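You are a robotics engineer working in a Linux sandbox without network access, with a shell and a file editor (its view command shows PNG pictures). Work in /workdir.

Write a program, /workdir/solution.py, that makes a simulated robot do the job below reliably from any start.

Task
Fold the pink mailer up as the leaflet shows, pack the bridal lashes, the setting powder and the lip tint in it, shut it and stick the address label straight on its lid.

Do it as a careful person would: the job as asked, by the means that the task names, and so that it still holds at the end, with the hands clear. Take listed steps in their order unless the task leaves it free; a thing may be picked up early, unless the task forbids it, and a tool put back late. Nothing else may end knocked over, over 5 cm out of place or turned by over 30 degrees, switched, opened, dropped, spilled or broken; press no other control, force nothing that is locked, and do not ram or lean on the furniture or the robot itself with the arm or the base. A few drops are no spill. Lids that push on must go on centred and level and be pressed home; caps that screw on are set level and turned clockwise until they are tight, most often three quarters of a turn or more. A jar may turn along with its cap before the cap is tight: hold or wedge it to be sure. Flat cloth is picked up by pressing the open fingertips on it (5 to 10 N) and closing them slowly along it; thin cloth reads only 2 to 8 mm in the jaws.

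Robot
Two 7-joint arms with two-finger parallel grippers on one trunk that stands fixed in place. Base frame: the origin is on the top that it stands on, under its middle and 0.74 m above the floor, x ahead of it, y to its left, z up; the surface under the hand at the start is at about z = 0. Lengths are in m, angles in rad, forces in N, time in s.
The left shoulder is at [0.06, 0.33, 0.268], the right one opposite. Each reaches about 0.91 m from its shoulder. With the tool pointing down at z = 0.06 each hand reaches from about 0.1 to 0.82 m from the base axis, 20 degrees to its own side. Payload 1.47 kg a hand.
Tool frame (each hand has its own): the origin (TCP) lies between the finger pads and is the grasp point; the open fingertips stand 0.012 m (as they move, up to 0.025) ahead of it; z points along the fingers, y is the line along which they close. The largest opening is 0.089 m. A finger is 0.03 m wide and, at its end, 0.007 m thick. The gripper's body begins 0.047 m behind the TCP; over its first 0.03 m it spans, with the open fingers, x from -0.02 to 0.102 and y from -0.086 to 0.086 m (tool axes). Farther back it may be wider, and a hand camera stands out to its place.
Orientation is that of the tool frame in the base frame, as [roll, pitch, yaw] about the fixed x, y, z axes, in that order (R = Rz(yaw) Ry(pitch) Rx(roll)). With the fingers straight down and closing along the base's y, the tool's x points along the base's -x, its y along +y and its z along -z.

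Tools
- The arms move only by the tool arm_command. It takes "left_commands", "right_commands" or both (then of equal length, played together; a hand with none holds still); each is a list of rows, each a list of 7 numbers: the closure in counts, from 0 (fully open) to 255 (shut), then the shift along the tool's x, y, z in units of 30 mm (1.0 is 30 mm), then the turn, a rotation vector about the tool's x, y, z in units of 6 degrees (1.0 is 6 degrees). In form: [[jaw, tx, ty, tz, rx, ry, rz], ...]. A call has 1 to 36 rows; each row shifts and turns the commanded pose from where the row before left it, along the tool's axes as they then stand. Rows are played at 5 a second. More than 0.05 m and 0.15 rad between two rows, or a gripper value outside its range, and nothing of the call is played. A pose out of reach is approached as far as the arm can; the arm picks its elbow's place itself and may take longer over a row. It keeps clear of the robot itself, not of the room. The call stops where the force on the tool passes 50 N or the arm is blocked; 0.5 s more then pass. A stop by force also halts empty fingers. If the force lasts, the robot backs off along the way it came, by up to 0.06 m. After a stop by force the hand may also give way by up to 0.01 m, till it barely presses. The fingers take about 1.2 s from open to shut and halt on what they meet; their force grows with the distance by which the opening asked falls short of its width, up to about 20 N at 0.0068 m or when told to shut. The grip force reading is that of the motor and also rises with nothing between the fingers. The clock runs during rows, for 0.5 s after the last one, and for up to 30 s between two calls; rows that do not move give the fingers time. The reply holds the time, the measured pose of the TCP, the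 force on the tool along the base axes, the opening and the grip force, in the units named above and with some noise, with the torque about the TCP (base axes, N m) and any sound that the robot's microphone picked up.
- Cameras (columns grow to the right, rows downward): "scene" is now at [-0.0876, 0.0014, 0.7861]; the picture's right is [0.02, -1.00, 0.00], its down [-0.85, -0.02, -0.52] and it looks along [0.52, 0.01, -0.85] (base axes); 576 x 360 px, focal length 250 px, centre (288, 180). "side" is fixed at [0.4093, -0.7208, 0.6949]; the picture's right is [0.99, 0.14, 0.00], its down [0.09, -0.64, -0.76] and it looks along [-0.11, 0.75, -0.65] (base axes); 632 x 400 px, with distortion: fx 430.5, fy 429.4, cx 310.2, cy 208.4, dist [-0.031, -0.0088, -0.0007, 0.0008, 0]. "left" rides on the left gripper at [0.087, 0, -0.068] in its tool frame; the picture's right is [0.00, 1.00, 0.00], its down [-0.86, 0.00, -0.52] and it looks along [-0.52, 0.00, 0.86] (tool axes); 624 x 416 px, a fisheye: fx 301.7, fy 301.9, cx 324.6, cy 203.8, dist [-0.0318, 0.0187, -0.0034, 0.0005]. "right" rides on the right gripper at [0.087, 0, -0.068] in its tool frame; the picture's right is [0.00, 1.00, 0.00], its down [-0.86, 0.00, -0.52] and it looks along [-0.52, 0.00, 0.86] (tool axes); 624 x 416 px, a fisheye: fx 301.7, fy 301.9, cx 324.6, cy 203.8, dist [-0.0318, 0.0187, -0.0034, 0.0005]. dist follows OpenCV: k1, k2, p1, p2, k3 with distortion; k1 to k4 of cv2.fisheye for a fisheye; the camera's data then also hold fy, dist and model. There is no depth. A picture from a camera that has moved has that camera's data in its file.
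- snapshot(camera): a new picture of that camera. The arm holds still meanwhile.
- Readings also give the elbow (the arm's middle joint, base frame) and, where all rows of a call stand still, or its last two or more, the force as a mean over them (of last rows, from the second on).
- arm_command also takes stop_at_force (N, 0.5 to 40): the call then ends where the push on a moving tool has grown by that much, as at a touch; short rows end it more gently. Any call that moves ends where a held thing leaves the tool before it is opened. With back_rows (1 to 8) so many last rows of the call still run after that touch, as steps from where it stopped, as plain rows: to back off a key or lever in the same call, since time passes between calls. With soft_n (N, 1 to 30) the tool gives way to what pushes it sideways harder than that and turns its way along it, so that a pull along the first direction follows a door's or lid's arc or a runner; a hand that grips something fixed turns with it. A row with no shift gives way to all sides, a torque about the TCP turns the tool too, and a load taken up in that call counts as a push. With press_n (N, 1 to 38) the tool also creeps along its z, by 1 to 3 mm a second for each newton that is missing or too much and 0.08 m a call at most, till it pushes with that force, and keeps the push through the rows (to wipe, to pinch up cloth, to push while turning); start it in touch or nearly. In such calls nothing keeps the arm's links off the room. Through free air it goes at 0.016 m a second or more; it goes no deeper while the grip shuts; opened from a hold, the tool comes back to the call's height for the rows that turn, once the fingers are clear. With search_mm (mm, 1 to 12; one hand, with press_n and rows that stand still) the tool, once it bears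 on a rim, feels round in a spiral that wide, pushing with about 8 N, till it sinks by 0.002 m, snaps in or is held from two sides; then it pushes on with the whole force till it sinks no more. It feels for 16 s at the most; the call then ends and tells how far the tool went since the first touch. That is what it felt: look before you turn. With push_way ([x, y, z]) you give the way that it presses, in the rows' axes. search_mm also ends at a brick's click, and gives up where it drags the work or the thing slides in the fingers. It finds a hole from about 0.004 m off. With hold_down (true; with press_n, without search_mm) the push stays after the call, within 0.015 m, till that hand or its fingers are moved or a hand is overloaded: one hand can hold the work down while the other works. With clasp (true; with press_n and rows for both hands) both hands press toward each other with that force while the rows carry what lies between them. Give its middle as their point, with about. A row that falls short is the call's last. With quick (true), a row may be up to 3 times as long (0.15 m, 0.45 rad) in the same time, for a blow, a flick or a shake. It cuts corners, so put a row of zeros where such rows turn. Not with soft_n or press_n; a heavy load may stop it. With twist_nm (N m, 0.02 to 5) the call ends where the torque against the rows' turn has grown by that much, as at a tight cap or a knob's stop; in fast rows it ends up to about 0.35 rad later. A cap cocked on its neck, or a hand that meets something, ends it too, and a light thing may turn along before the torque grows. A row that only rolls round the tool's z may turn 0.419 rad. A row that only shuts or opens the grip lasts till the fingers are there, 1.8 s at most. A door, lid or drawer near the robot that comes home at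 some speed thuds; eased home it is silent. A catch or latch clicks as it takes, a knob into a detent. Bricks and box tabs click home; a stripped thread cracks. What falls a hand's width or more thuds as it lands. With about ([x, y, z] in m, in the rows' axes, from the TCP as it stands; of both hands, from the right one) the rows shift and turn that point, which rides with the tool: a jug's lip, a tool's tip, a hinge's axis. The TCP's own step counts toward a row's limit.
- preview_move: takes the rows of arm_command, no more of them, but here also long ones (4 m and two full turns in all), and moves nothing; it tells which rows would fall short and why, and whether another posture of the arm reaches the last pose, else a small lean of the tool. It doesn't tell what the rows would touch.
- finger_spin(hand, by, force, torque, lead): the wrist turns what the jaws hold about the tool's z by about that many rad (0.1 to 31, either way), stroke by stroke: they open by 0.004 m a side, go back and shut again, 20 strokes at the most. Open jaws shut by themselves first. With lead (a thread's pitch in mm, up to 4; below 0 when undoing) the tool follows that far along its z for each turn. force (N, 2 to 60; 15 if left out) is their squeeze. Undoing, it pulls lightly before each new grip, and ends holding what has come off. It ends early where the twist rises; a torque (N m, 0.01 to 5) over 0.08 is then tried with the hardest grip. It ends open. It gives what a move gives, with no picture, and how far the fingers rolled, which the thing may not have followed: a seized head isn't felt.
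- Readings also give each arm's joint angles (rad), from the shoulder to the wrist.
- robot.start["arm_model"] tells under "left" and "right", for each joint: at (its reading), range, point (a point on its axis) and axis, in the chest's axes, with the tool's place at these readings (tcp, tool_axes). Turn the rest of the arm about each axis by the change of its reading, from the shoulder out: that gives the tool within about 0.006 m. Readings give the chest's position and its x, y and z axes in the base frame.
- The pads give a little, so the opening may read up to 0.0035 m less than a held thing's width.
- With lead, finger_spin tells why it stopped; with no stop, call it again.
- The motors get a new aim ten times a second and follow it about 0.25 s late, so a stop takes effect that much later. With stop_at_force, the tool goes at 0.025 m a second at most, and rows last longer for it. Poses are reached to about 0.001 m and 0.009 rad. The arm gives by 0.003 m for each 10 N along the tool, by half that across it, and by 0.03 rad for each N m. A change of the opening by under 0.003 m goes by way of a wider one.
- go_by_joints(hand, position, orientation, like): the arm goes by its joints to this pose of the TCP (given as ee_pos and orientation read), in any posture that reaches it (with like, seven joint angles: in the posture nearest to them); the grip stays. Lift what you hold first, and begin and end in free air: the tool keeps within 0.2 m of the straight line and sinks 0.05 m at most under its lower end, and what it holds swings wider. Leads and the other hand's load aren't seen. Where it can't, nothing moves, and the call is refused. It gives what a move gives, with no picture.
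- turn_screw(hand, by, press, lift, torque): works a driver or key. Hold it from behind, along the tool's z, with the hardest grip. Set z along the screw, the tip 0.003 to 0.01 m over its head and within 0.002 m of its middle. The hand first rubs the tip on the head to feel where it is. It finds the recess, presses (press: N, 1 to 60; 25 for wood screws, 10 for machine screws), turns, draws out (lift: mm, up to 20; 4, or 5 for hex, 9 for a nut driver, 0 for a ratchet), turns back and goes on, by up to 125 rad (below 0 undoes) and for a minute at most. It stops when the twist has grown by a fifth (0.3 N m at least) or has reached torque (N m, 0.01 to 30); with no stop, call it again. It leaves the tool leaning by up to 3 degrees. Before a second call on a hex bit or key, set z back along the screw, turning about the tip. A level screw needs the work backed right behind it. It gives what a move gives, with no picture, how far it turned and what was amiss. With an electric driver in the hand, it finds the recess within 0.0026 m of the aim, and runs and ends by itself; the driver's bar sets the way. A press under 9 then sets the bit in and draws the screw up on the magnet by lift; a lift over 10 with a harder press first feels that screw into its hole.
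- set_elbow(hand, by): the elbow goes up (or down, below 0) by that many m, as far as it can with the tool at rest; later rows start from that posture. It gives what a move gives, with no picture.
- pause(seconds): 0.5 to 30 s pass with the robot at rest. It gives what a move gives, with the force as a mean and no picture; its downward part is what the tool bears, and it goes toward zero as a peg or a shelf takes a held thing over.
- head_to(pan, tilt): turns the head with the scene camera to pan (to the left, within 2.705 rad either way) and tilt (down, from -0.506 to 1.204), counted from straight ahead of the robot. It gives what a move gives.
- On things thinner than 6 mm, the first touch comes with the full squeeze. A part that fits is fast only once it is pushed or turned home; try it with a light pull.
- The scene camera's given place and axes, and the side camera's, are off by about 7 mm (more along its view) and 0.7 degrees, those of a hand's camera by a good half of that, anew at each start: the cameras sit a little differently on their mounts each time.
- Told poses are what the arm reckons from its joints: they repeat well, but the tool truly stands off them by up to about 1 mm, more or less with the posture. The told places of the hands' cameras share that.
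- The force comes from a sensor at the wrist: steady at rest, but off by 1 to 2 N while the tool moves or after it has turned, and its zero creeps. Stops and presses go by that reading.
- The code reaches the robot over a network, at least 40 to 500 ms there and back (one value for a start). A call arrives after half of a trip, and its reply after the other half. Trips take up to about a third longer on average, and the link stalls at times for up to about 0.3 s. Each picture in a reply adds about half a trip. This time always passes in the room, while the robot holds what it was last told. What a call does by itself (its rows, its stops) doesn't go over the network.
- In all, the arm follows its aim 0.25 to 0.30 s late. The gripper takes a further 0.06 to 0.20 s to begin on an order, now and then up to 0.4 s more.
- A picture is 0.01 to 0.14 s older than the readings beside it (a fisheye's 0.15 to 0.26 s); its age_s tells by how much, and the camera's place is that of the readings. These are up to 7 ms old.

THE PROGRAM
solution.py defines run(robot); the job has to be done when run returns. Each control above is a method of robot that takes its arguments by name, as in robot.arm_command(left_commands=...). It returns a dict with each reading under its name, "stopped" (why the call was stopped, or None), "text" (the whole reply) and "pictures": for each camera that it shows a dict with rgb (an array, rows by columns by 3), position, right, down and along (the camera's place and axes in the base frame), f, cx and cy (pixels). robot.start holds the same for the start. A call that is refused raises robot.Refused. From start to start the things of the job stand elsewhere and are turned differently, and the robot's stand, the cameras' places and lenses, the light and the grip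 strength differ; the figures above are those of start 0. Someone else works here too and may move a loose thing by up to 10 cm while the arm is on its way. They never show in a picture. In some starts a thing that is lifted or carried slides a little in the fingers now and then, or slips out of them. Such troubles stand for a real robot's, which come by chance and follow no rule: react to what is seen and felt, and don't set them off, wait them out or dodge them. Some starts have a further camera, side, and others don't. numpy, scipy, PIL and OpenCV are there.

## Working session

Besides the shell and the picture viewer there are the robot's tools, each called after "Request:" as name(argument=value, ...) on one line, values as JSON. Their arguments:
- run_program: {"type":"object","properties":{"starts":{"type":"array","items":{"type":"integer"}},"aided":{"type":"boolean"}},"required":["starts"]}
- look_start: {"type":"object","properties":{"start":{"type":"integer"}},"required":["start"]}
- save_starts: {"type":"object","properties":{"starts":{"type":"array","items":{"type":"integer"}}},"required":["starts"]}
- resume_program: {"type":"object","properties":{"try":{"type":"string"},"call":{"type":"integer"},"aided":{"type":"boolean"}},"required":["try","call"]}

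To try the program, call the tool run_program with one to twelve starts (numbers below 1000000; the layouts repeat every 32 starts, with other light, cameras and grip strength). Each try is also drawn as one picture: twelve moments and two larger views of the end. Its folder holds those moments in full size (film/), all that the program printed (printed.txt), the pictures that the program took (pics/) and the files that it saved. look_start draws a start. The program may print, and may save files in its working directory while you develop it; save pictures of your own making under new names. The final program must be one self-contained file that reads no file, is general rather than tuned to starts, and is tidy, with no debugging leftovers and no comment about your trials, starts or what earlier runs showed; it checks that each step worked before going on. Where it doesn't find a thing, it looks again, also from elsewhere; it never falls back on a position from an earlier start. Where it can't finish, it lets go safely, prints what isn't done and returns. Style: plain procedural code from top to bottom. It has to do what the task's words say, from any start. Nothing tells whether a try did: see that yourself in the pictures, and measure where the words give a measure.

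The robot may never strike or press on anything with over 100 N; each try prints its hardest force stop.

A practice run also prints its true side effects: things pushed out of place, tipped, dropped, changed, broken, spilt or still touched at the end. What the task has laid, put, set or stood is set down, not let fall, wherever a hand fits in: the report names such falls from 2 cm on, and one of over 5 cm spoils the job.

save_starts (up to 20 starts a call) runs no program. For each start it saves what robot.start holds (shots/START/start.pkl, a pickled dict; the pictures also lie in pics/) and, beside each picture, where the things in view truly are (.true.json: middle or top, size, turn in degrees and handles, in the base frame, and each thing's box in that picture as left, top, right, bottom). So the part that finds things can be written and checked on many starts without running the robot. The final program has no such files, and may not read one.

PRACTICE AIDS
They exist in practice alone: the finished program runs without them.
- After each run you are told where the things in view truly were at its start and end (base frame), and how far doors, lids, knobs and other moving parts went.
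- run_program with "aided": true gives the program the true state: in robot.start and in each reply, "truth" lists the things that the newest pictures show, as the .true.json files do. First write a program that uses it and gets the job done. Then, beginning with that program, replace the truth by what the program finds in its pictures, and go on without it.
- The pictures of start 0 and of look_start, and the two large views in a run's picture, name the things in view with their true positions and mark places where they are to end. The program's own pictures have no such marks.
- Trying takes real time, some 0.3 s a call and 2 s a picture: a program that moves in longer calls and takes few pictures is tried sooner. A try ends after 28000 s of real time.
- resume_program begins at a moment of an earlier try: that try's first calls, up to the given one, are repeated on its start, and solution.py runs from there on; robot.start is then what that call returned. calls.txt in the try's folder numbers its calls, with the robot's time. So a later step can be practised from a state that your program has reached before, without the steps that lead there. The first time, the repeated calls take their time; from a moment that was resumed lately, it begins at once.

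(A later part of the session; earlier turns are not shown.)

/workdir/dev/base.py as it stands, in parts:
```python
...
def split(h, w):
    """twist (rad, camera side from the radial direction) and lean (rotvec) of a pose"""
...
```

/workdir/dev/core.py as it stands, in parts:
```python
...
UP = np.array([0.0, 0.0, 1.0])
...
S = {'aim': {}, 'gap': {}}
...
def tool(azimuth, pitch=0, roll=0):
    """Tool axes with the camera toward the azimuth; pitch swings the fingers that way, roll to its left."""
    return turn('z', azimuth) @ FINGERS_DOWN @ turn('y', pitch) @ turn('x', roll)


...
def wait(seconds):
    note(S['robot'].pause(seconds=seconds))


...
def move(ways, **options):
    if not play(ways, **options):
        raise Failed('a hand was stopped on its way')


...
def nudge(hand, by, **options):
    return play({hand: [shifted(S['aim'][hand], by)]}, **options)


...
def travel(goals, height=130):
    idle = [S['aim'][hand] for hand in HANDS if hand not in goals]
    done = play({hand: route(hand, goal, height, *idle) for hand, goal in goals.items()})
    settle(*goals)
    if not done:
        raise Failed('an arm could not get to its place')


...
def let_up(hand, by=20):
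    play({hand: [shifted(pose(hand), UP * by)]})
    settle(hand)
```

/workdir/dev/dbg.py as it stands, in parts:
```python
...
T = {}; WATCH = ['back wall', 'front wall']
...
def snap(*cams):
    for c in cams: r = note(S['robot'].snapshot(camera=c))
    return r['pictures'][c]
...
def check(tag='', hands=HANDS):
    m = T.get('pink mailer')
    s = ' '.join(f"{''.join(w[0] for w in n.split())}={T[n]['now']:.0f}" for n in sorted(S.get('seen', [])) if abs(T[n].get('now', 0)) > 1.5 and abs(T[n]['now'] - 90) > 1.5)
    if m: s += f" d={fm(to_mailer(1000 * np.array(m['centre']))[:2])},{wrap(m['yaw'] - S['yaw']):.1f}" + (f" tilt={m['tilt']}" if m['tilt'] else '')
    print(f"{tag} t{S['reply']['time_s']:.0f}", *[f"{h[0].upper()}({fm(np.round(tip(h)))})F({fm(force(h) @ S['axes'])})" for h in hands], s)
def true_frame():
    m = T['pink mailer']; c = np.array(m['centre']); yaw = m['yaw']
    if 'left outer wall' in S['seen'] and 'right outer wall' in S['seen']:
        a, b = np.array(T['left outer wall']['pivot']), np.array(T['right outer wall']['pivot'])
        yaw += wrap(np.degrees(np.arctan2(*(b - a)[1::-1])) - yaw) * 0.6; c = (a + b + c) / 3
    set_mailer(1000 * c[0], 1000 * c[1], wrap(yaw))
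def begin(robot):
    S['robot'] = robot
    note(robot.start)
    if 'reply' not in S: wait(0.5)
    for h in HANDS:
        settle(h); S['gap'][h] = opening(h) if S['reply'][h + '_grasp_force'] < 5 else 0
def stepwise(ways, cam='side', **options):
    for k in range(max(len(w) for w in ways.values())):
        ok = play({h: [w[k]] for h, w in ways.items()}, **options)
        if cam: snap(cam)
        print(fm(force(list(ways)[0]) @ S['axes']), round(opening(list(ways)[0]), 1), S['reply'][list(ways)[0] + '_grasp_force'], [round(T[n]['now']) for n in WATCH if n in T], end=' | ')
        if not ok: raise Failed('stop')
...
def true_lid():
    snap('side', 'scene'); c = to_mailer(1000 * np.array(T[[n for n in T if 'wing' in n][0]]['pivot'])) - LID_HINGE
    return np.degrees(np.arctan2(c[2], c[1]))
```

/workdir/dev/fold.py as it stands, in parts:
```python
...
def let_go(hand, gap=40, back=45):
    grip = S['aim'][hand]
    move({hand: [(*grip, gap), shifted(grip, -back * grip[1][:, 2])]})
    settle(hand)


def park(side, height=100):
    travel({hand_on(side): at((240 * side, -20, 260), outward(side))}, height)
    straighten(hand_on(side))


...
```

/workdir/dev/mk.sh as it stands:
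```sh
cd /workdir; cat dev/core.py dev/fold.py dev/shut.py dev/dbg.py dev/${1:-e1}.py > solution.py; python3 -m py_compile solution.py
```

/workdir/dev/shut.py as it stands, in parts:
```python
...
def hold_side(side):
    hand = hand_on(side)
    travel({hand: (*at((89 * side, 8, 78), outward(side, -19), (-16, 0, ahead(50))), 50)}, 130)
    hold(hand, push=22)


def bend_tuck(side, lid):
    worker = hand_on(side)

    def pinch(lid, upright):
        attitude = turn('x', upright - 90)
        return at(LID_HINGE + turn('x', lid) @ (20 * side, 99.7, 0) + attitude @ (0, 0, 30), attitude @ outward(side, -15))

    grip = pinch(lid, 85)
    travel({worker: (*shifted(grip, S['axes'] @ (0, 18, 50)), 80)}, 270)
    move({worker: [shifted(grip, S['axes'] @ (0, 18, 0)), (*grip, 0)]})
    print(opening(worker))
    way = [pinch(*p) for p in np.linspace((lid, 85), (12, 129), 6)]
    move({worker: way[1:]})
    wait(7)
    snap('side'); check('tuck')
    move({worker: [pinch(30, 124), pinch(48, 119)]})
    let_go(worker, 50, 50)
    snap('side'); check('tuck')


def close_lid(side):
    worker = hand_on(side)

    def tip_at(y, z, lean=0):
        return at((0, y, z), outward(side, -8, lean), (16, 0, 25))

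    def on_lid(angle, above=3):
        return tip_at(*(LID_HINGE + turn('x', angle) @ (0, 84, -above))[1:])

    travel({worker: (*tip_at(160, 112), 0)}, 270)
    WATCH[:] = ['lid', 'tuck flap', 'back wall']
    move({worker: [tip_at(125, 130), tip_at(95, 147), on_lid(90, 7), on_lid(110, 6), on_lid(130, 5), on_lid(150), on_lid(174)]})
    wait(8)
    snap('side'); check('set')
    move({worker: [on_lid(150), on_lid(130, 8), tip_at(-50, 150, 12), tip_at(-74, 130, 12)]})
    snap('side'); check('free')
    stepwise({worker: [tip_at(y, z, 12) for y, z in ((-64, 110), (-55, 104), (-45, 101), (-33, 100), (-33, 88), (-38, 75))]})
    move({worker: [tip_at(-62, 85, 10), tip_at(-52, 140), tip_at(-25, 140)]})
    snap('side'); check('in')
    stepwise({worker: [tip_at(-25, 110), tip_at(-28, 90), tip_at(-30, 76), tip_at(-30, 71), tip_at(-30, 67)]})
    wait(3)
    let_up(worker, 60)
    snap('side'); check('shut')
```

View /workdir/runs/067_start0/film.png

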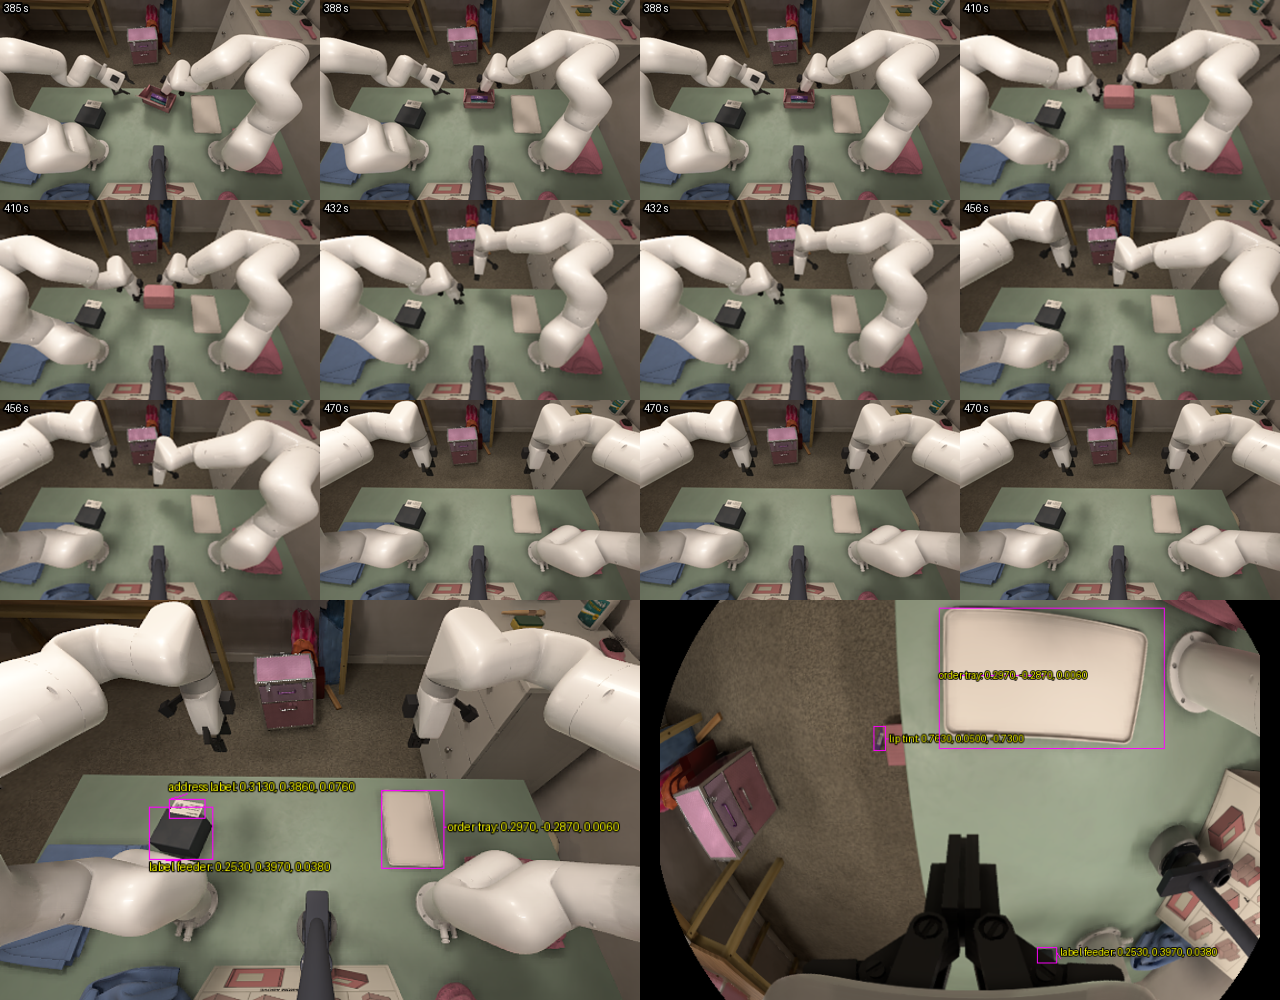

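```bash
cd /workdir && cat runs/067_start0/calls.txt | cut -c1-150 | tail -56; ls runs/067_start0/pics | tr '\n' ' '
```

```text
168 385.0 s arm_command
169 387.4 s arm_command
170 387.6 s snapshot
171 387.9 s snapshot
172 388.2 s snapshot
173 392.1 s arm_command
174 393.9 s arm_command
175 396.9 s arm_command
176 404.6 s pause
177 404.8 s snapshot
178 406.0 s arm_command
179 408.1 s arm_command
180 408.3 s snapshot
181 410.3 s arm_command
182 411.9 s arm_command
183 413.0 s arm_command
184 415.4 s arm_command
185 418.5 s arm_command
186 420.6 s arm_command
187 429.3 s pause
188 429.5 s snapshot
189 432.1 s arm_command
190 432.3 s snapshot
191 433.4 s arm_command
192 433.6 s snapshot
193 434.7 s arm_command
194 434.9 s snapshot
195 435.9 s arm_command
196 436.1 s snapshot
197 437.2 s arm_command
198 437.4 s snapshot
199 438.4 s arm_command
200 438.6 s snapshot
201 439.6 s arm_command
202 439.8 s snapshot
203 441.4 s arm_command
204 441.6 s snapshot
205 442.7 s arm_command
206 442.9 s snapshot
207 443.9 s arm_command
208 444.1 s snapshot
209 445.1 s arm_command
210 445.3 s snapshot
211 446.3 s arm_command
212 446.5 s snapshot
213 447.6 s arm_command
214 447.8 s snapshot
215 451.6 s pause
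216 452.7 s arm_command
217 452.9 s snapshot
218 453.9 s arm_command
219 456.3 s arm_command
220 458.6 s arm_command
221 469.3 s pause
222 469.5 s snapshot
223 469.8 s snapshot
213_left.json 213_left.png 214_side.json 214_side.png 215_scene.json 215_scene.png 220_side.json 220_side.png 223_side.json 223_side.png 232_side.json 232_side.png 235_side.json 235_side.png 237_side.json 237_side.png 239_side.json 239_side.png 241_side.json 241_side.png 243_side.json 243_side.png 245_side.json 245_side.png 247_side.json 247_side.png 249_side.json 249_side.png 251_side.json 251_side.png 253_side.json 253_side.png 255_side.json 255_side.png 257_side.json 257_side.png 259_side.json 259_side.png 262_side.json 262_side.png 268_side.json 268_side.png 269_scene.json 269_scene.png 
```

```bash
cd /workdir && cat tmp/grid.py; python3 - <<'E'
from PIL import Image
fs=['214','220','223','232']
im=Image.new('RGB',(1400,1000))
for k,f in enumerate(fs):
    a=Image.open(f'runs/067_start0/pics/{f}_side.png').crop((220,90,500,290)).resize((700,500),Image.LANCZOS)
    im.paste(a,((k%2)*700,(k//2)*500))
im.save('tmp/o.png')
E
```

```text
import sys,cv2,numpy as np
# usage: grid.py out cols scale rot files...
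out,cols,sc,rot=sys.argv[1],int(sys.argv[2]),float(sys.argv[3]),int(sys.argv[4])
ims=[]
for f in sys.argv[5:]:
    im=cv2.imread(f)
    if rot: im=im[::-1,::-1].copy()
    im=cv2.resize(im,None,fx=sc,fy=sc,interpolation=cv2.INTER_CUBIC if sc>1 else cv2.INTER_AREA)
    cv2.putText(im,f.split('/')[-1][:-4],(4,14),0,0.5,(0,255,255),1)
    ims.append(im)
H=max(i.shape[0] for i in ims);W=max(i.shape[1] for i in ims)
rows=(len(ims)+cols-1)//cols
M=np.zeros((rows*H,cols*W,3),np.uint8)
for k,i in enumerate(ims): M[k//cols*H:k//cols*H+i.shape[0],k%cols*W:k%cols*W+i.shape[1]]=i
cv2.imwrite(out,M)
```

View /workdir/tmp/o.png

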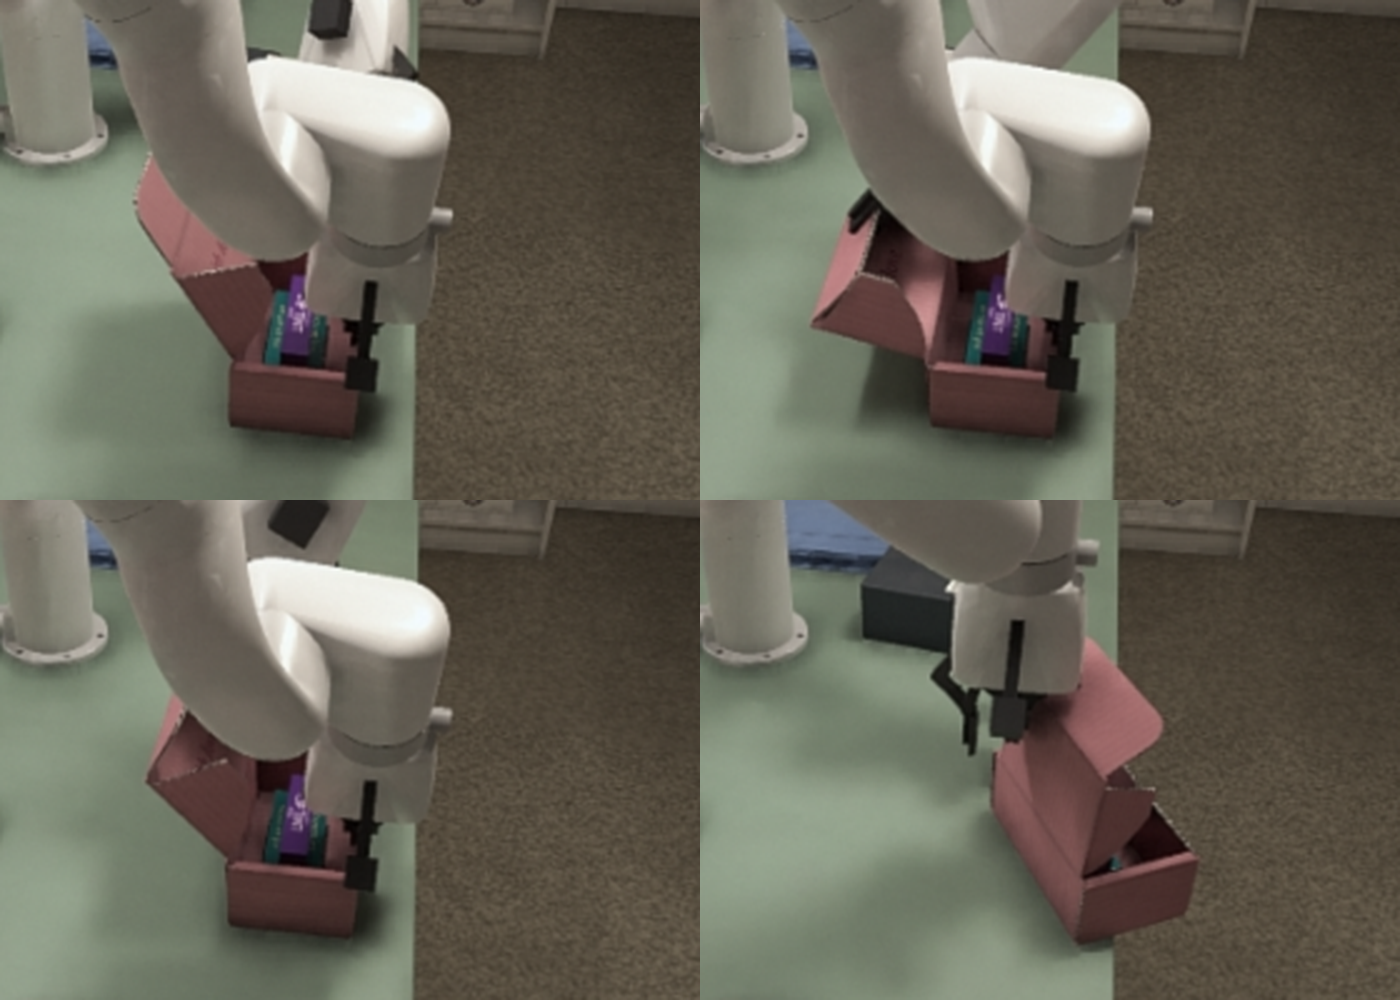

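```bash
cd /workdir && cat > dev/e2.py <<'E'

def trial(robot):
    begin(robot); snap('left'); true_frame(); lid = true_lid(); print(lid)
    nudge('left', S['axes'] @ (110, 0, 20))
    hold_side(1); snap('side'); check('held'); let_go('right', 24); close_lid(-1); let_up('left'); park(1); park(-1); wait(10); snap('side', 'scene'); check('end')
E
sh dev/mk.sh e2
```

```text
(no output)
```

Request:
resume_program(try="067_start0", call=179, aided=true)

```text
start 0: the program ran to its end; ended at 473 s after 48 calls; force stops 0; side effects: none; picture: runs/068_start0/film.png
truly, at the start (base frame, m): pink mailer middle [0.304, 0.05, 0.002], turned 94.0 degrees; bridal lashes middle [0.377, -0.289, 0.013], turned 89.0 degrees; pink mailer inside top [0.3, 0.05, 0.003], turned 94.0 degrees; setting powder middle [0.221, -0.285, 0.013], turned 89.0 degrees; lip tint middle [0.299, -0.287, 0.014], turned 89.0 degrees; address label middle [0.313, 0.386, 0.076], turned 79.0 degrees; pink mailer right front ear middle [0.381, 0.168, 0.002], turned to -0.0 degrees (shut 90.0, open 0.0); pink mailer front wall middle [0.39, 0.056, 0.002], turned to 0.0 degrees (shut 90.0, open 0.0); pink mailer right outer wall middle [0.296, 0.178, 0.002], turned to -0.0 degrees (shut 90.0, open 0.0); order tray middle [0.297, -0.287, 0.006], turned 89.0 degrees; pink mailer right wall top middle [0.294, 0.215, 0.002], turned to -0.0 degrees (shut 90.0, open 0.0); pink mailer left inner wall middle [0.317, -0.152, 0.002], turned to -0.0 degrees (shut 90.0, open 0.0); pink mailer right inner wall middle [0.291, 0.252, 0.002], turned to -0.0 degrees (shut 90.0, open 0.0); pink mailer left front ear middle [0.396, -0.057, 0.002], turned to -0.0 degrees (shut 90.0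, open 0.0); pink mailer left wall top middle [0.315, -0.116, 0.002], turned to -0.0 degrees (shut 90.0, open 0.0); pink mailer right back ear middle [0.213, 0.157, 0.002], turned to 0.0 degrees (shut 90.0, open 0.0)
truly, at the end (base frame, m): pink mailer middle [0.374, -0.002, 0.002], turned 86.0 degrees; bridal lashes middle [0.371, -0.001, 0.029], turned -94.0 degrees; pink mailer inside top [0.37, -0.001, 0.003], turned 86.0 degrees; setting powder middle [0.371, -0.001, 0.012], turned 86.0 degrees; lip tint middle [0.372, -0.002, 0.047], turned -94.0 degrees; address label middle [0.313, 0.386, 0.076], turned 79.0 degrees; pink mailer left wall top middle [0.369, -0.092, 0.071], turned to 88.6 degrees (shut 90.0, open 0.0); pink mailer right wall top middle [0.38, 0.089, 0.071], turned to 88.9 degrees (shut 90.0, open 0.0); pink mailer left outer wall middle [0.369, -0.095, 0.036], turned to 89.6 degrees (shut 90.0, open 0.0); pink mailer left inner wall middle [0.369, -0.088, 0.037], turned to 90.8 degrees (shut 90.0, open 0.0); pink mailer right outer wall middle [0.38, 0.092, 0.036], turned to 89.6 degrees (shut 90.0, open 0.0); pink mailer left lid wing middle [0.359, -0.077, 0.044], turned to 103.0 degrees (shut 90.0, open 0.0); pink mailer right lid wing middle [0.368, 0.076, 0.044], turned to 102.5 degrees (shut 90.0, open 0.0); pink mailer right back ear middle [0.347, 0.09, 0.037], turned to 89.7 degrees (shut 90.0, open 0.0); pink mailer left back ear middle [0.336, -0.089, 0.037], turned to 89.5 degrees (shut 90.0, open 0.0); order tray middle [0.297, -0.287, 0.006], turned 89.0 degrees
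truly, parts that move: pink mailer right front ear turns from 90 (shut) to 0 (open) degrees: -0 at the start, -0 to 90.1 on the way, 89.5 at the end; pink mailer front wall turns from 90 (shut) to 0 (open) degrees: 0 at the start, 0 to 89.3 on the way, 88.8 at the end; pink mailer right outer wall turns from 90 (shut) to 0 (open) degrees: -0 at the start, -0 to 90.4 on the way, 89.6 at the end; pink mailer right wall top turns from 90 (shut) to 0 (open) degrees: -0 at the start, -0 to 89.2 on the way, 88.9 at the end; pink mailer left inner wall turns from 90 (shut) to 0 (open) degrees: -0 at the start, -0 to 90.8 on the way, 90.8 at the end; pink mailer right inner wall turns from 90 (shut) to 0 (open) degrees: -0 at the start, -0 to 90.5 on the way, 90.5 at the end; pink mailer left front ear turns from 90 (shut) to 0 (open) degrees: -0 at the start, -0 to 89.5 on the way, 89.4 at the end; pink mailer left wall top turns from 90 (shut) to 0 (open) degrees: -0 at the start, -0 to 89.2 on the way, 88.6 at the end
48.836248122468646
held t417 L(101,7,65)F(2.3,3.3,20.8) R(-1,-53,40)F(-0.3,-0.1,0.6) rlw=103 d=0,0,0.0
set t433 L(101,7,65)F(2.6,3,20.9) R(16,-29,84)F(0.4,0.8,2.1) llw=103 l=82 rlw=102 tf=66 d=-1,-0,0.0
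free t435 L(101,7,65)F(3,3,21.7) R(15,-76,131)F(0.5,0.2,0.6) llw=103 l=50 rlw=102 tf=66 d=-1,-0,0.0
0,0,1.5 0.0 16.2 [51, 74, 91] | -0.3,-1.5,1.5 0.0 16.5 [50, 92, 91] | 0.5,-1.8,2 0.0 16.7 [56, 99, 86] | 0.7,-3.9,3.1 0.0 16.6 [56, 114, 83] | -2.1,-6.3,4.4 0.0 16.2 [63, 115, 83] | -1.9,-4.5,3 0.0 16.3 [72, 115, 83] | in t444 L(101,8,64)F(1.8,3.8,20.8) R(15,-26,142)F(0.2,0.6,0.4) bw=83 llw=103 l=69 rlw=102 tf=98 d=-2,3,-2.0
-0.8,-2.3,3.2 0.0 13.9 [73, 97, 83] | -2.3,-5.1,3.5 0.0 14.3 [85, 91, 83] | -0.5,-1.8,2.1 0.0 16.5 [95, 84, 83] | 0.5,0.3,2.1 0.0 13.8 [97, 82, 83] | -0.2,1.6,4.3 0.0 13.7 [99, 80, 83] | shut t456 L(101,8,64)F(3.3,4.2,21) R(16,-32,129)F(0.4,0.7,0.6) bw=84 l=98 rlw=102 tf=80 d=-3,5,-4.0
   ! stopped in row 1 (left hand): the held thing left the tool; the commanded pose is now the measured one
end t472 L(239,-20,261)F(1.5,1.6,-2.2) R(-239,-20,260)F(0.1,0.4,0.3) llw=103 rlw=102 d=-3,5,-4.0
```

```bash
cd /workdir && cat > tmp/z.py <<'E'
import sys,glob
from PIL import Image
run=sys.argv[1]; box=tuple(map(int,sys.argv[2].split(','))); cols=int(sys.argv[3]); sc=float(sys.argv[4])
fs=sorted(glob.glob(f'runs/{run}_*/pics/*_side.png'))
if len(sys.argv)>5: fs=eval('fs['+sys.argv[5]+']')
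w,h=int((box[2]-box[0])*sc),int((box[3]-box[1])*sc)
im=Image.new('RGB',(w*cols,h*((len(fs)+cols-1)//cols)))
for k,f in enumerate(fs): im.paste(Image.open(f).crop(box).resize((w,h),Image.LANCZOS),((k%cols)*w,(k//cols)*h))
im.save('tmp/o.png'); print(len(fs))
E
python3 tmp/z.py 068 270,150,400,280 5 2.3
```

```text
18
```

View /workdir/tmp/o.png

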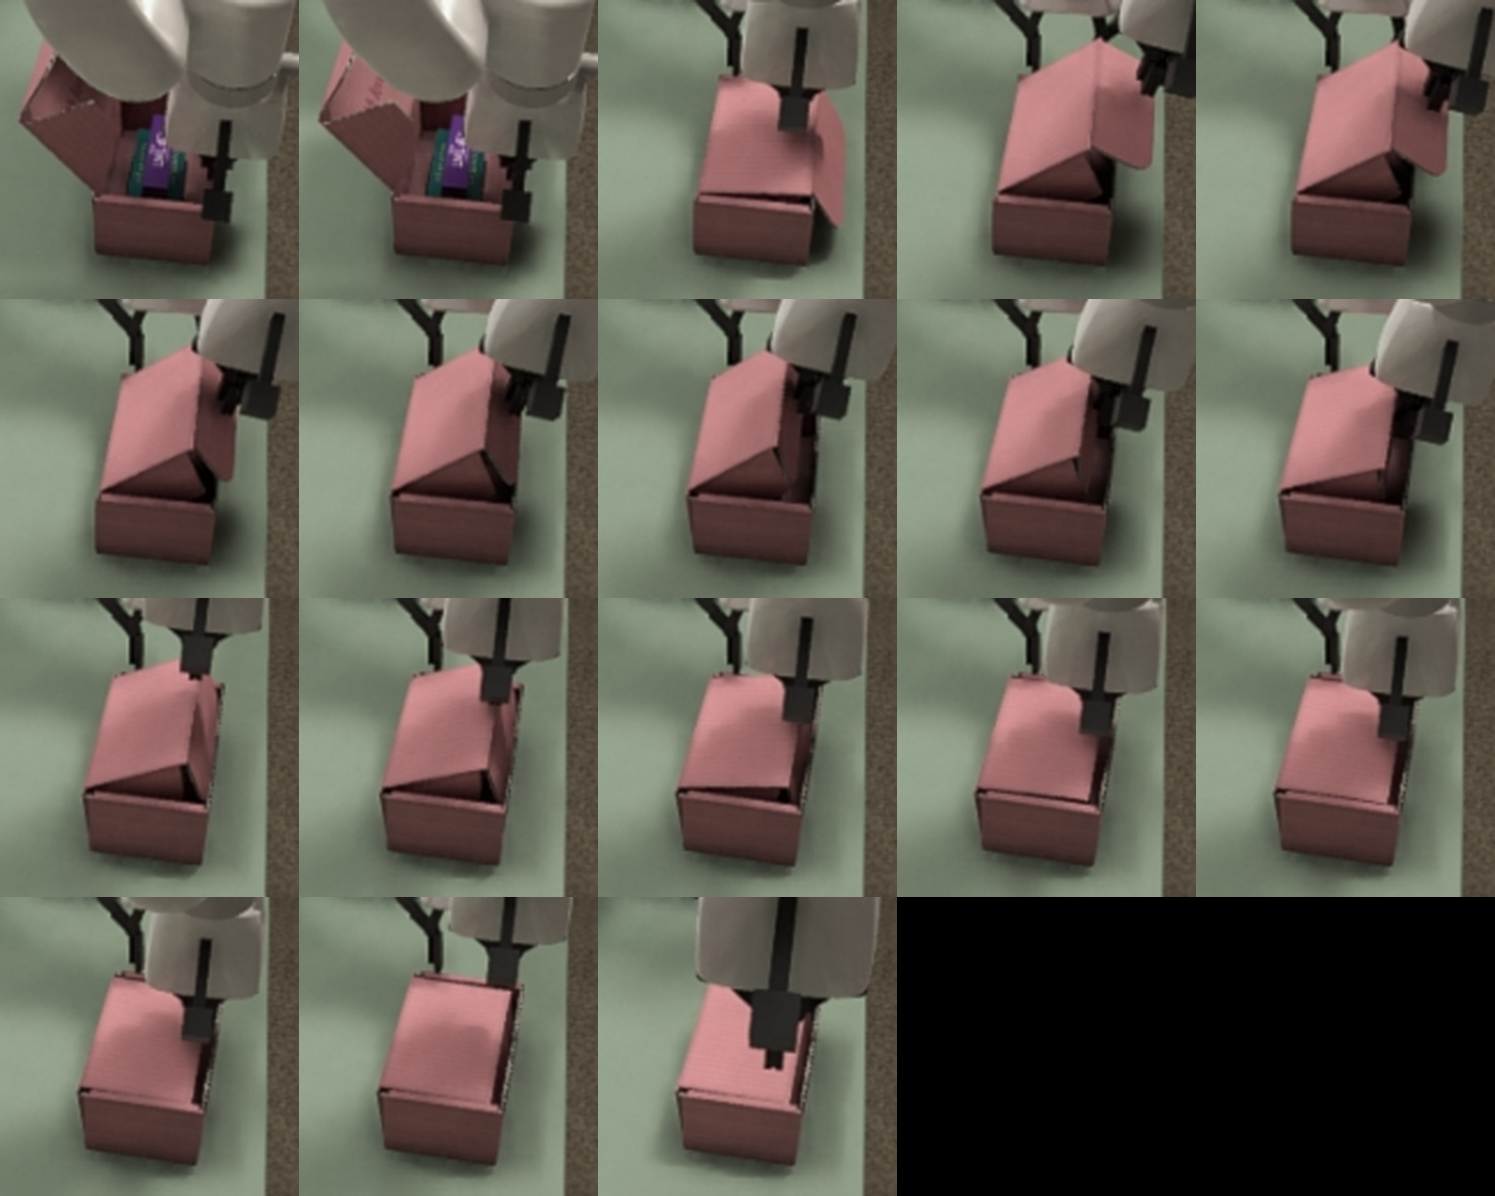

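```bash
cd /workdir && python3 - <<'E'
s=open('dev/shut.py').read()
a=s.index("    stepwise({worker: [tip_at(y, z, 12)")
s=s[:a]+'''    stepwise({worker: [tip_at(y, z, 12) for y, z in ((-64, 110), (-55, 104), (-45, 101), (-41, 98), (-41, 86), (-41, 74))]})
    move({worker: [tip_at(-62, 85, 10), tip_at(-52, 135), tip_at(-10, 135)]})
    snap('side'); check('in')
    stepwise({worker: [tip_at(-12, 110), tip_at(-24, 92), tip_at(-33, 78), tip_at(-37, 72), tip_at(-39, 69)]})
    wait(3)
    let_up(worker, 60)
    snap('side'); check('shut')
'''
s=s.replace("    let_go(worker, 50, 50)\n","    let_go(worker, 50, 50)\n    nudge(worker, S['axes'] @ (110 * side, 0, 20))\n")
open('dev/shut.py','w').write(s)
E
cat > dev/e2.py <<'E'

def trial(robot):
    begin(robot); snap('left'); true_frame(); lid = true_lid(); print(lid)
    nudge('left', S['axes'] @ (110, 0, 20))
    hold_side(1); snap('side'); check('held'); let_go('right', 24); close_lid(-1); let_up('left'); park(1); park(-1); snap('side', 'scene'); check('end')
    t = T['address label']; print(t, T['label feeder'])
    c = 1000 * np.array(t['centre'])
    for az, pitch, d in ((t['yaw'] - 90, 20, 45), (t['yaw'], 20, 45), (t['yaw'], -35, 60)):
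        axes = tool(az, pitch)
        travel({'left': (c - d * axes[:, 2] - 20 * axes[:, 0] + 15 * UP, axes, 88)}, 200); wait(0.5); snap('left')
    park(1)
E
sh dev/mk.sh e2
```

```text
(no output)
```

Request:
resume_program(try="067_start0", call=179, aided=true)

```text
start 0: the program crashed; ended at 463 s after 47 calls; force stops 0; side effects: none; picture: runs/069_start0/film.png
truly, at the start (base frame, m): pink mailer middle [0.304, 0.05, 0.002], turned 94.0 degrees; bridal lashes middle [0.377, -0.289, 0.013], turned 89.0 degrees; pink mailer inside top [0.3, 0.05, 0.003], turned 94.0 degrees; setting powder middle [0.221, -0.285, 0.013], turned 89.0 degrees; lip tint middle [0.299, -0.287, 0.014], turned 89.0 degrees; address label middle [0.313, 0.386, 0.076], turned 79.0 degrees; pink mailer right front ear middle [0.381, 0.168, 0.002], turned to -0.0 degrees (shut 90.0, open 0.0); pink mailer front wall middle [0.39, 0.056, 0.002], turned to 0.0 degrees (shut 90.0, open 0.0); pink mailer right outer wall middle [0.296, 0.178, 0.002], turned to -0.0 degrees (shut 90.0, open 0.0); order tray middle [0.297, -0.287, 0.006], turned 89.0 degrees; pink mailer right wall top middle [0.294, 0.215, 0.002], turned to -0.0 degrees (shut 90.0, open 0.0); pink mailer left inner wall middle [0.317, -0.152, 0.002], turned to -0.0 degrees (shut 90.0, open 0.0); pink mailer right inner wall middle [0.291, 0.252, 0.002], turned to -0.0 degrees (shut 90.0, open 0.0); pink mailer left front ear middle [0.396, -0.057, 0.002], turned to -0.0 degrees (shut 90.0, open 0.0); pink mailer left wall top middle [0.315, -0.116, 0.002], turned to -0.0 degrees (shut 90.0, open 0.0); pink mailer right back ear middle [0.213, 0.157, 0.002], turned to 0.0 degrees (shut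 90.0, open 0.0)
truly, at the end (base frame, m): pink mailer middle [0.379, 0.0, 0.002], turned 89.0 degrees; bridal lashes middle [0.376, 0.0, 0.029], turned -91.0 degrees; pink mailer inside top [0.375, 0.0, 0.003], turned 89.0 degrees; setting powder middle [0.375, 0.0, 0.012], turned 89.0 degrees; lip tint middle [0.377, -0.001, 0.047], turned -91.0 degrees; address label middle [0.313, 0.386, 0.076], turned 79.0 degrees; pink mailer left wall top middle [0.378, -0.09, 0.071], turned to 88.4 degrees (shut 90.0, open 0.0); pink mailer right wall top middle [0.38, 0.09, 0.071], turned to 88.9 degrees (shut 90.0, open 0.0); pink mailer left outer wall middle [0.378, -0.094, 0.036], turned to 89.6 degrees (shut 90.0, open 0.0); pink mailer right outer wall middle [0.38, 0.093, 0.036], turned to 89.6 degrees (shut 90.0, open 0.0); pink mailer left lid wing middle [0.375, -0.076, 0.044], turned to 103.0 degrees (shut 90.0, open 0.0); pink mailer left inner wall middle [0.378, -0.087, 0.037], turned to 91.0 degrees (shut 90.0, open 0.0); pink mailer right lid wing middle [0.377, 0.076, 0.044], turned to 102.5 degrees (shut 90.0, open 0.0); pink mailer left back ear middle [0.35, -0.09, 0.035], turned to 89.5 degrees (shut 90.0, open 0.0); pink mailer right back ear middle [0.351, 0.09, 0.035], turned to 89.6 degrees (shut 90.0, open 0.0); order tray middle [0.297, -0.287, 0.006], turned 89.0 degrees
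truly, parts that move: pink mailer right front ear turns from 90 (shut) to 0 (open) degrees: -0 at the start, -0 to -0 on the way, -0 at the end; pink mailer front wall turns from 90 (shut) to 0 (open) degrees: 0 at the start, 0 to 89.2 on the way, 89.1 at the end; pink mailer right outer wall turns from 90 (shut) to 0 (open) degrees: -0 at the start, -0 to 90.4 on the way, 89.6 at the end; pink mailer right wall top turns from 90 (shut) to 0 (open) degrees: -0 at the start, -0 to 89 on the way, 88.9 at the end; pink mailer left inner wall turns from 90 (shut) to 0 (open) degrees: -0 at the start, -0 to 91 on the way, 91 at the end; pink mailer right inner wall turns from 90 (shut) to 0 (open) degrees: -0 at the start, -0 to 90.5 on the way, 90.5 at the end; pink mailer left front ear turns from 90 (shut) to 0 (open) degrees: -0 at the start, -0 to 89.4 on the way, 89.4 at the end; pink mailer left wall top turns from 90 (shut) to 0 (open) degrees: -0 at the start, -0 to 89 on the way, 88.4 at the end
48.836248122468646
held t417 L(101,7,65)F(2.3,3.3,20.8) R(-1,-53,40)F(-0.3,-0.1,0.6) rlw=103 d=0,0,0.0
set t433 L(101,7,65)F(2.7,3,20.9) R(16,-29,85)F(0.3,1,2.1) llw=103 l=81 rlw=102 tf=67 d=-1,-0,0.0
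free t435 L(101,7,65)F(3.1,2.9,21.8) R(17,-75,132)F(1.1,0.4,0.5) llw=103 l=49 rlw=102 tf=67 d=-1,-0,0.0
0.1,-0.6,1.3 0.0 16.2 [50, 76, 91] | 0.4,-1.5,1.8 0.0 16.4 [49, 92, 91] | -0.7,-1.4,2.3 0.0 16.5 [55, 100, 86] | -0.1,-2.6,2.7 0.0 16.0 [57, 102, 83] | -0.3,-3.3,3.2 0.0 16.3 [64, 110, 83] | 0.3,-4.9,3.3 0.0 16.3 [71, 115, 83] | in t444 L(101,7,65)F(3.4,2.9,21.5) R(17,-10,137)F(0.6,1.2,0.7) bw=83 llw=103 l=69 rlw=102 tf=98 d=-1,-0,-1.0
0.5,0.9,1 0.0 16.3 [70, 98, 83] | 0.7,1.9,1.1 0.0 16.7 [83, 93, 83] | 0.6,1.2,1.4 0.0 16.3 [88, 91, 88] | 0.9,1.1,0.8 0.0 13.4 [91, 89, 89] | 0.5,1,1.8 0.0 16.4 [92, 88, 90] | shut t456 L(101,7,64)F(3,2.5,21) R(18,-40,132)F(0.1,0.9,0.3) lwt=88 l=92 rlw=102 tf=88 d=-1,-0,-1.0
   ! stopped in row 1 (left hand): the held thing left the tool; the commanded pose is now the measured one
end t462 L(241,-19,259)F(1.6,1.5,-2.2) R(-240,-20,260)F(0.4,0.6,0.5) llw=103 lwt=88 rlw=102 d=-1,-0,-1.0
Traceback (most recent call last):
  File "solution.py", line 615, in run
    try: _run(robot)
         ~~~~^^^^^^^
  File "solution.py", line 597, in run
    try: trial(robot)
         ~~~~~^^^^^^^
  File "solution.py", line 626, in trial
    t = T['address label']; print(t, T['label feeder'])
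                                     ~^^^^^^^^^^^^^^^^
KeyError: 'label feeder'
```

```bash
cd /workdir && tail -3 runs/069_start0/calls.txt; cat > dev/e2.py <<'E'

def trial(robot):
    begin(robot); snap('left', 'scene')
    t = T['address label']; print(t)
    c = 1000 * np.array(t['centre'])
    for az, pitch, d in ((t['yaw'] - 90, 20, 45), (t['yaw'], 20, 45), (t['yaw'] - 90, -35, 60)):
        axes = tool(az, pitch)
        travel({'left': (c - d * axes[:, 2] - 20 * axes[:, 0] + 15 * UP, axes, 88)}, 200); wait(0.5); snap('left')
    park(1); print(T.get('label feeder'))
E
sh dev/mk.sh e2
```

```text
224 462.0 s arm_command
225 462.2 s snapshot
226 462.5 s snapshot
```

Request:
resume_program(try="069_start0", call=224, aided=true)

```text
start 0: the program crashed; ended at 480 s after 11 calls; force stops 0; side effects: none; picture: runs/070_start0/film.png
truly, at the start (base frame, m): pink mailer middle [0.304, 0.05, 0.002], turned 94.0 degrees; bridal lashes middle [0.377, -0.289, 0.013], turned 89.0 degrees; pink mailer inside top [0.3, 0.05, 0.003], turned 94.0 degrees; setting powder middle [0.221, -0.285, 0.013], turned 89.0 degrees; lip tint middle [0.299, -0.287, 0.014], turned 89.0 degrees; address label middle [0.313, 0.386, 0.076], turned 79.0 degrees; pink mailer right front ear middle [0.381, 0.168, 0.002], turned to -0.0 degrees (shut 90.0, open 0.0); pink mailer front wall middle [0.39, 0.056, 0.002], turned to 0.0 degrees (shut 90.0, open 0.0); pink mailer right outer wall middle [0.296, 0.178, 0.002], turned to -0.0 degrees (shut 90.0, open 0.0); order tray middle [0.297, -0.287, 0.006], turned 89.0 degrees; pink mailer right wall top middle [0.294, 0.215, 0.002], turned to -0.0 degrees (shut 90.0, open 0.0); pink mailer left inner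 wall middle [0.317, -0.152, 0.002], turned to -0.0 degrees (shut 90.0, open 0.0); pink mailer right inner wall middle [0.291, 0.252, 0.002], turned to -0.0 degrees (shut 90.0, open 0.0); pink mailer left front ear middle [0.396, -0.057, 0.002], turned to -0.0 degrees (shut 90.0, open 0.0); pink mailer left wall top middle [0.315, -0.116, 0.002], turned to -0.0 degrees (shut 90.0, open 0.0); pink mailer right back ear middle [0.213, 0.157, 0.002], turned to 0.0 degrees (shut 90.0, open 0.0)
truly, at the end (base frame, m): pink mailer middle [0.379, 0.0, 0.002], turned 89.0 degrees; bridal lashes middle [0.376, 0.0, 0.029], turned -91.0 degrees; setting powder middle [0.375, 0.0, 0.012], turned 89.0 degrees; lip tint middle [0.377, -0.001, 0.047], turned -91.0 degrees; address label middle [0.313, 0.386, 0.076], turned 79.0 degrees; label feeder middle [0.253, 0.397, 0.038], turned 79.0 degrees; pink mailer left wall top middle [0.378, -0.09, 0.071], turned to 88.4 degrees (shut 90.0, open 0.0); pink mailer left outer wall middle [0.378, -0.094, 0.036], turned to 89.6 degrees (shut 90.0, open 0.0); pink mailer left lid wing middle [0.375, -0.076, 0.044], turned to 103.0 degrees (shut 90.0, open 0.0); order tray middle [0.297, -0.287, 0.006], turned 89.0 degrees; pink mailer right wall top middle [0.38, 0.09, 0.071], turned to 88.9 degrees (shut 90.0, open 0.0); pink mailer lid middle [0.378, 0.0, 0.069], turned to 92.0 degrees (shut 90.0, open 0.0); pink mailer right inner wall middle [0.38, 0.086, 0.037], turned to 90.5 degrees (shut 90.0, open 0.0); pink mailer tuck flap middle [0.428, -0.001, 0.036], turned to 87.5 degrees (shut 90.0, open 0.0); pink mailer front wall middle [0.431, -0.001, 0.036], turned to 89.1 degrees (shut 90.0, open 0.0); pink mailer back wall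 middle [0.328, 0.0, 0.036], turned to 89.8 degrees (shut 90.0, open 0.0)
truly, parts that move: pink mailer right front ear turns from 90 (shut) to 0 (open) degrees: -0 at the start, -0 to -0 on the way, -0 at the end; pink mailer front wall turns from 90 (shut) to 0 (open) degrees: 0 at the start, 0 to 89.2 on the way, 89.1 at the end; pink mailer right outer wall turns from 90 (shut) to 0 (open) degrees: -0 at the start, -0 to 90.4 on the way, 89.6 at the end; pink mailer right wall top turns from 90 (shut) to 0 (open) degrees: -0 at the start, -0 to 89 on the way, 88.9 at the end; pink mailer left inner wall turns from 90 (shut) to 0 (open) degrees: -0 at the start, -0 to 91 on the way, 91 at the end; pink mailer right inner wall turns from 90 (shut) to 0 (open) degrees: -0 at the start, -0 to 90.5 on the way, 90.5 at the end; pink mailer left front ear turns from 90 (shut) to 0 (open) degrees: -0 at the start, -0 to 89.4 on the way, 89.4 at the end; pink mailer left wall top turns from 90 (shut) to 0 (open) degrees: -0 at the start, -0 to 89 on the way, 88.4 at the end
{'name': 'address label', 'centre': [0.313, 0.386, 0.076], 'size': [0.089, 0.044, 0.0], 'yaw': 79.0, 'tilt': 0, 'foot_top_z': [0.075, 0.076]}
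Traceback (most recent call last):
  File "solution.py", line 615, in run
    try: _run(robot)
         ~~~~^^^^^^^
  File "solution.py", line 597, in run
    try: trial(robot)
         ~~~~~^^^^^^^
  File "solution.py", line 629, in trial
    park(1); print(T.get('label feeder'))
    ~~~~^^^
  File "solution.py", line 354, in park
    travel({hand_on(side): at((240 * side, -20, 260), outward(side))}, height)
            ~~~~~~~^^^^^^
  File "solution.py", line 52, in hand_on
    return 'left' if side * S['axes'][1, 0] > 0 else 'right'
                            ~^^^^^^^^
KeyError: 'axes'
```

```bash
cd /workdir && python3 tmp/grid.py tmp/o.png 2 1.2 0 runs/070_start0/pics/*left.png
```

```text
(no output)
```

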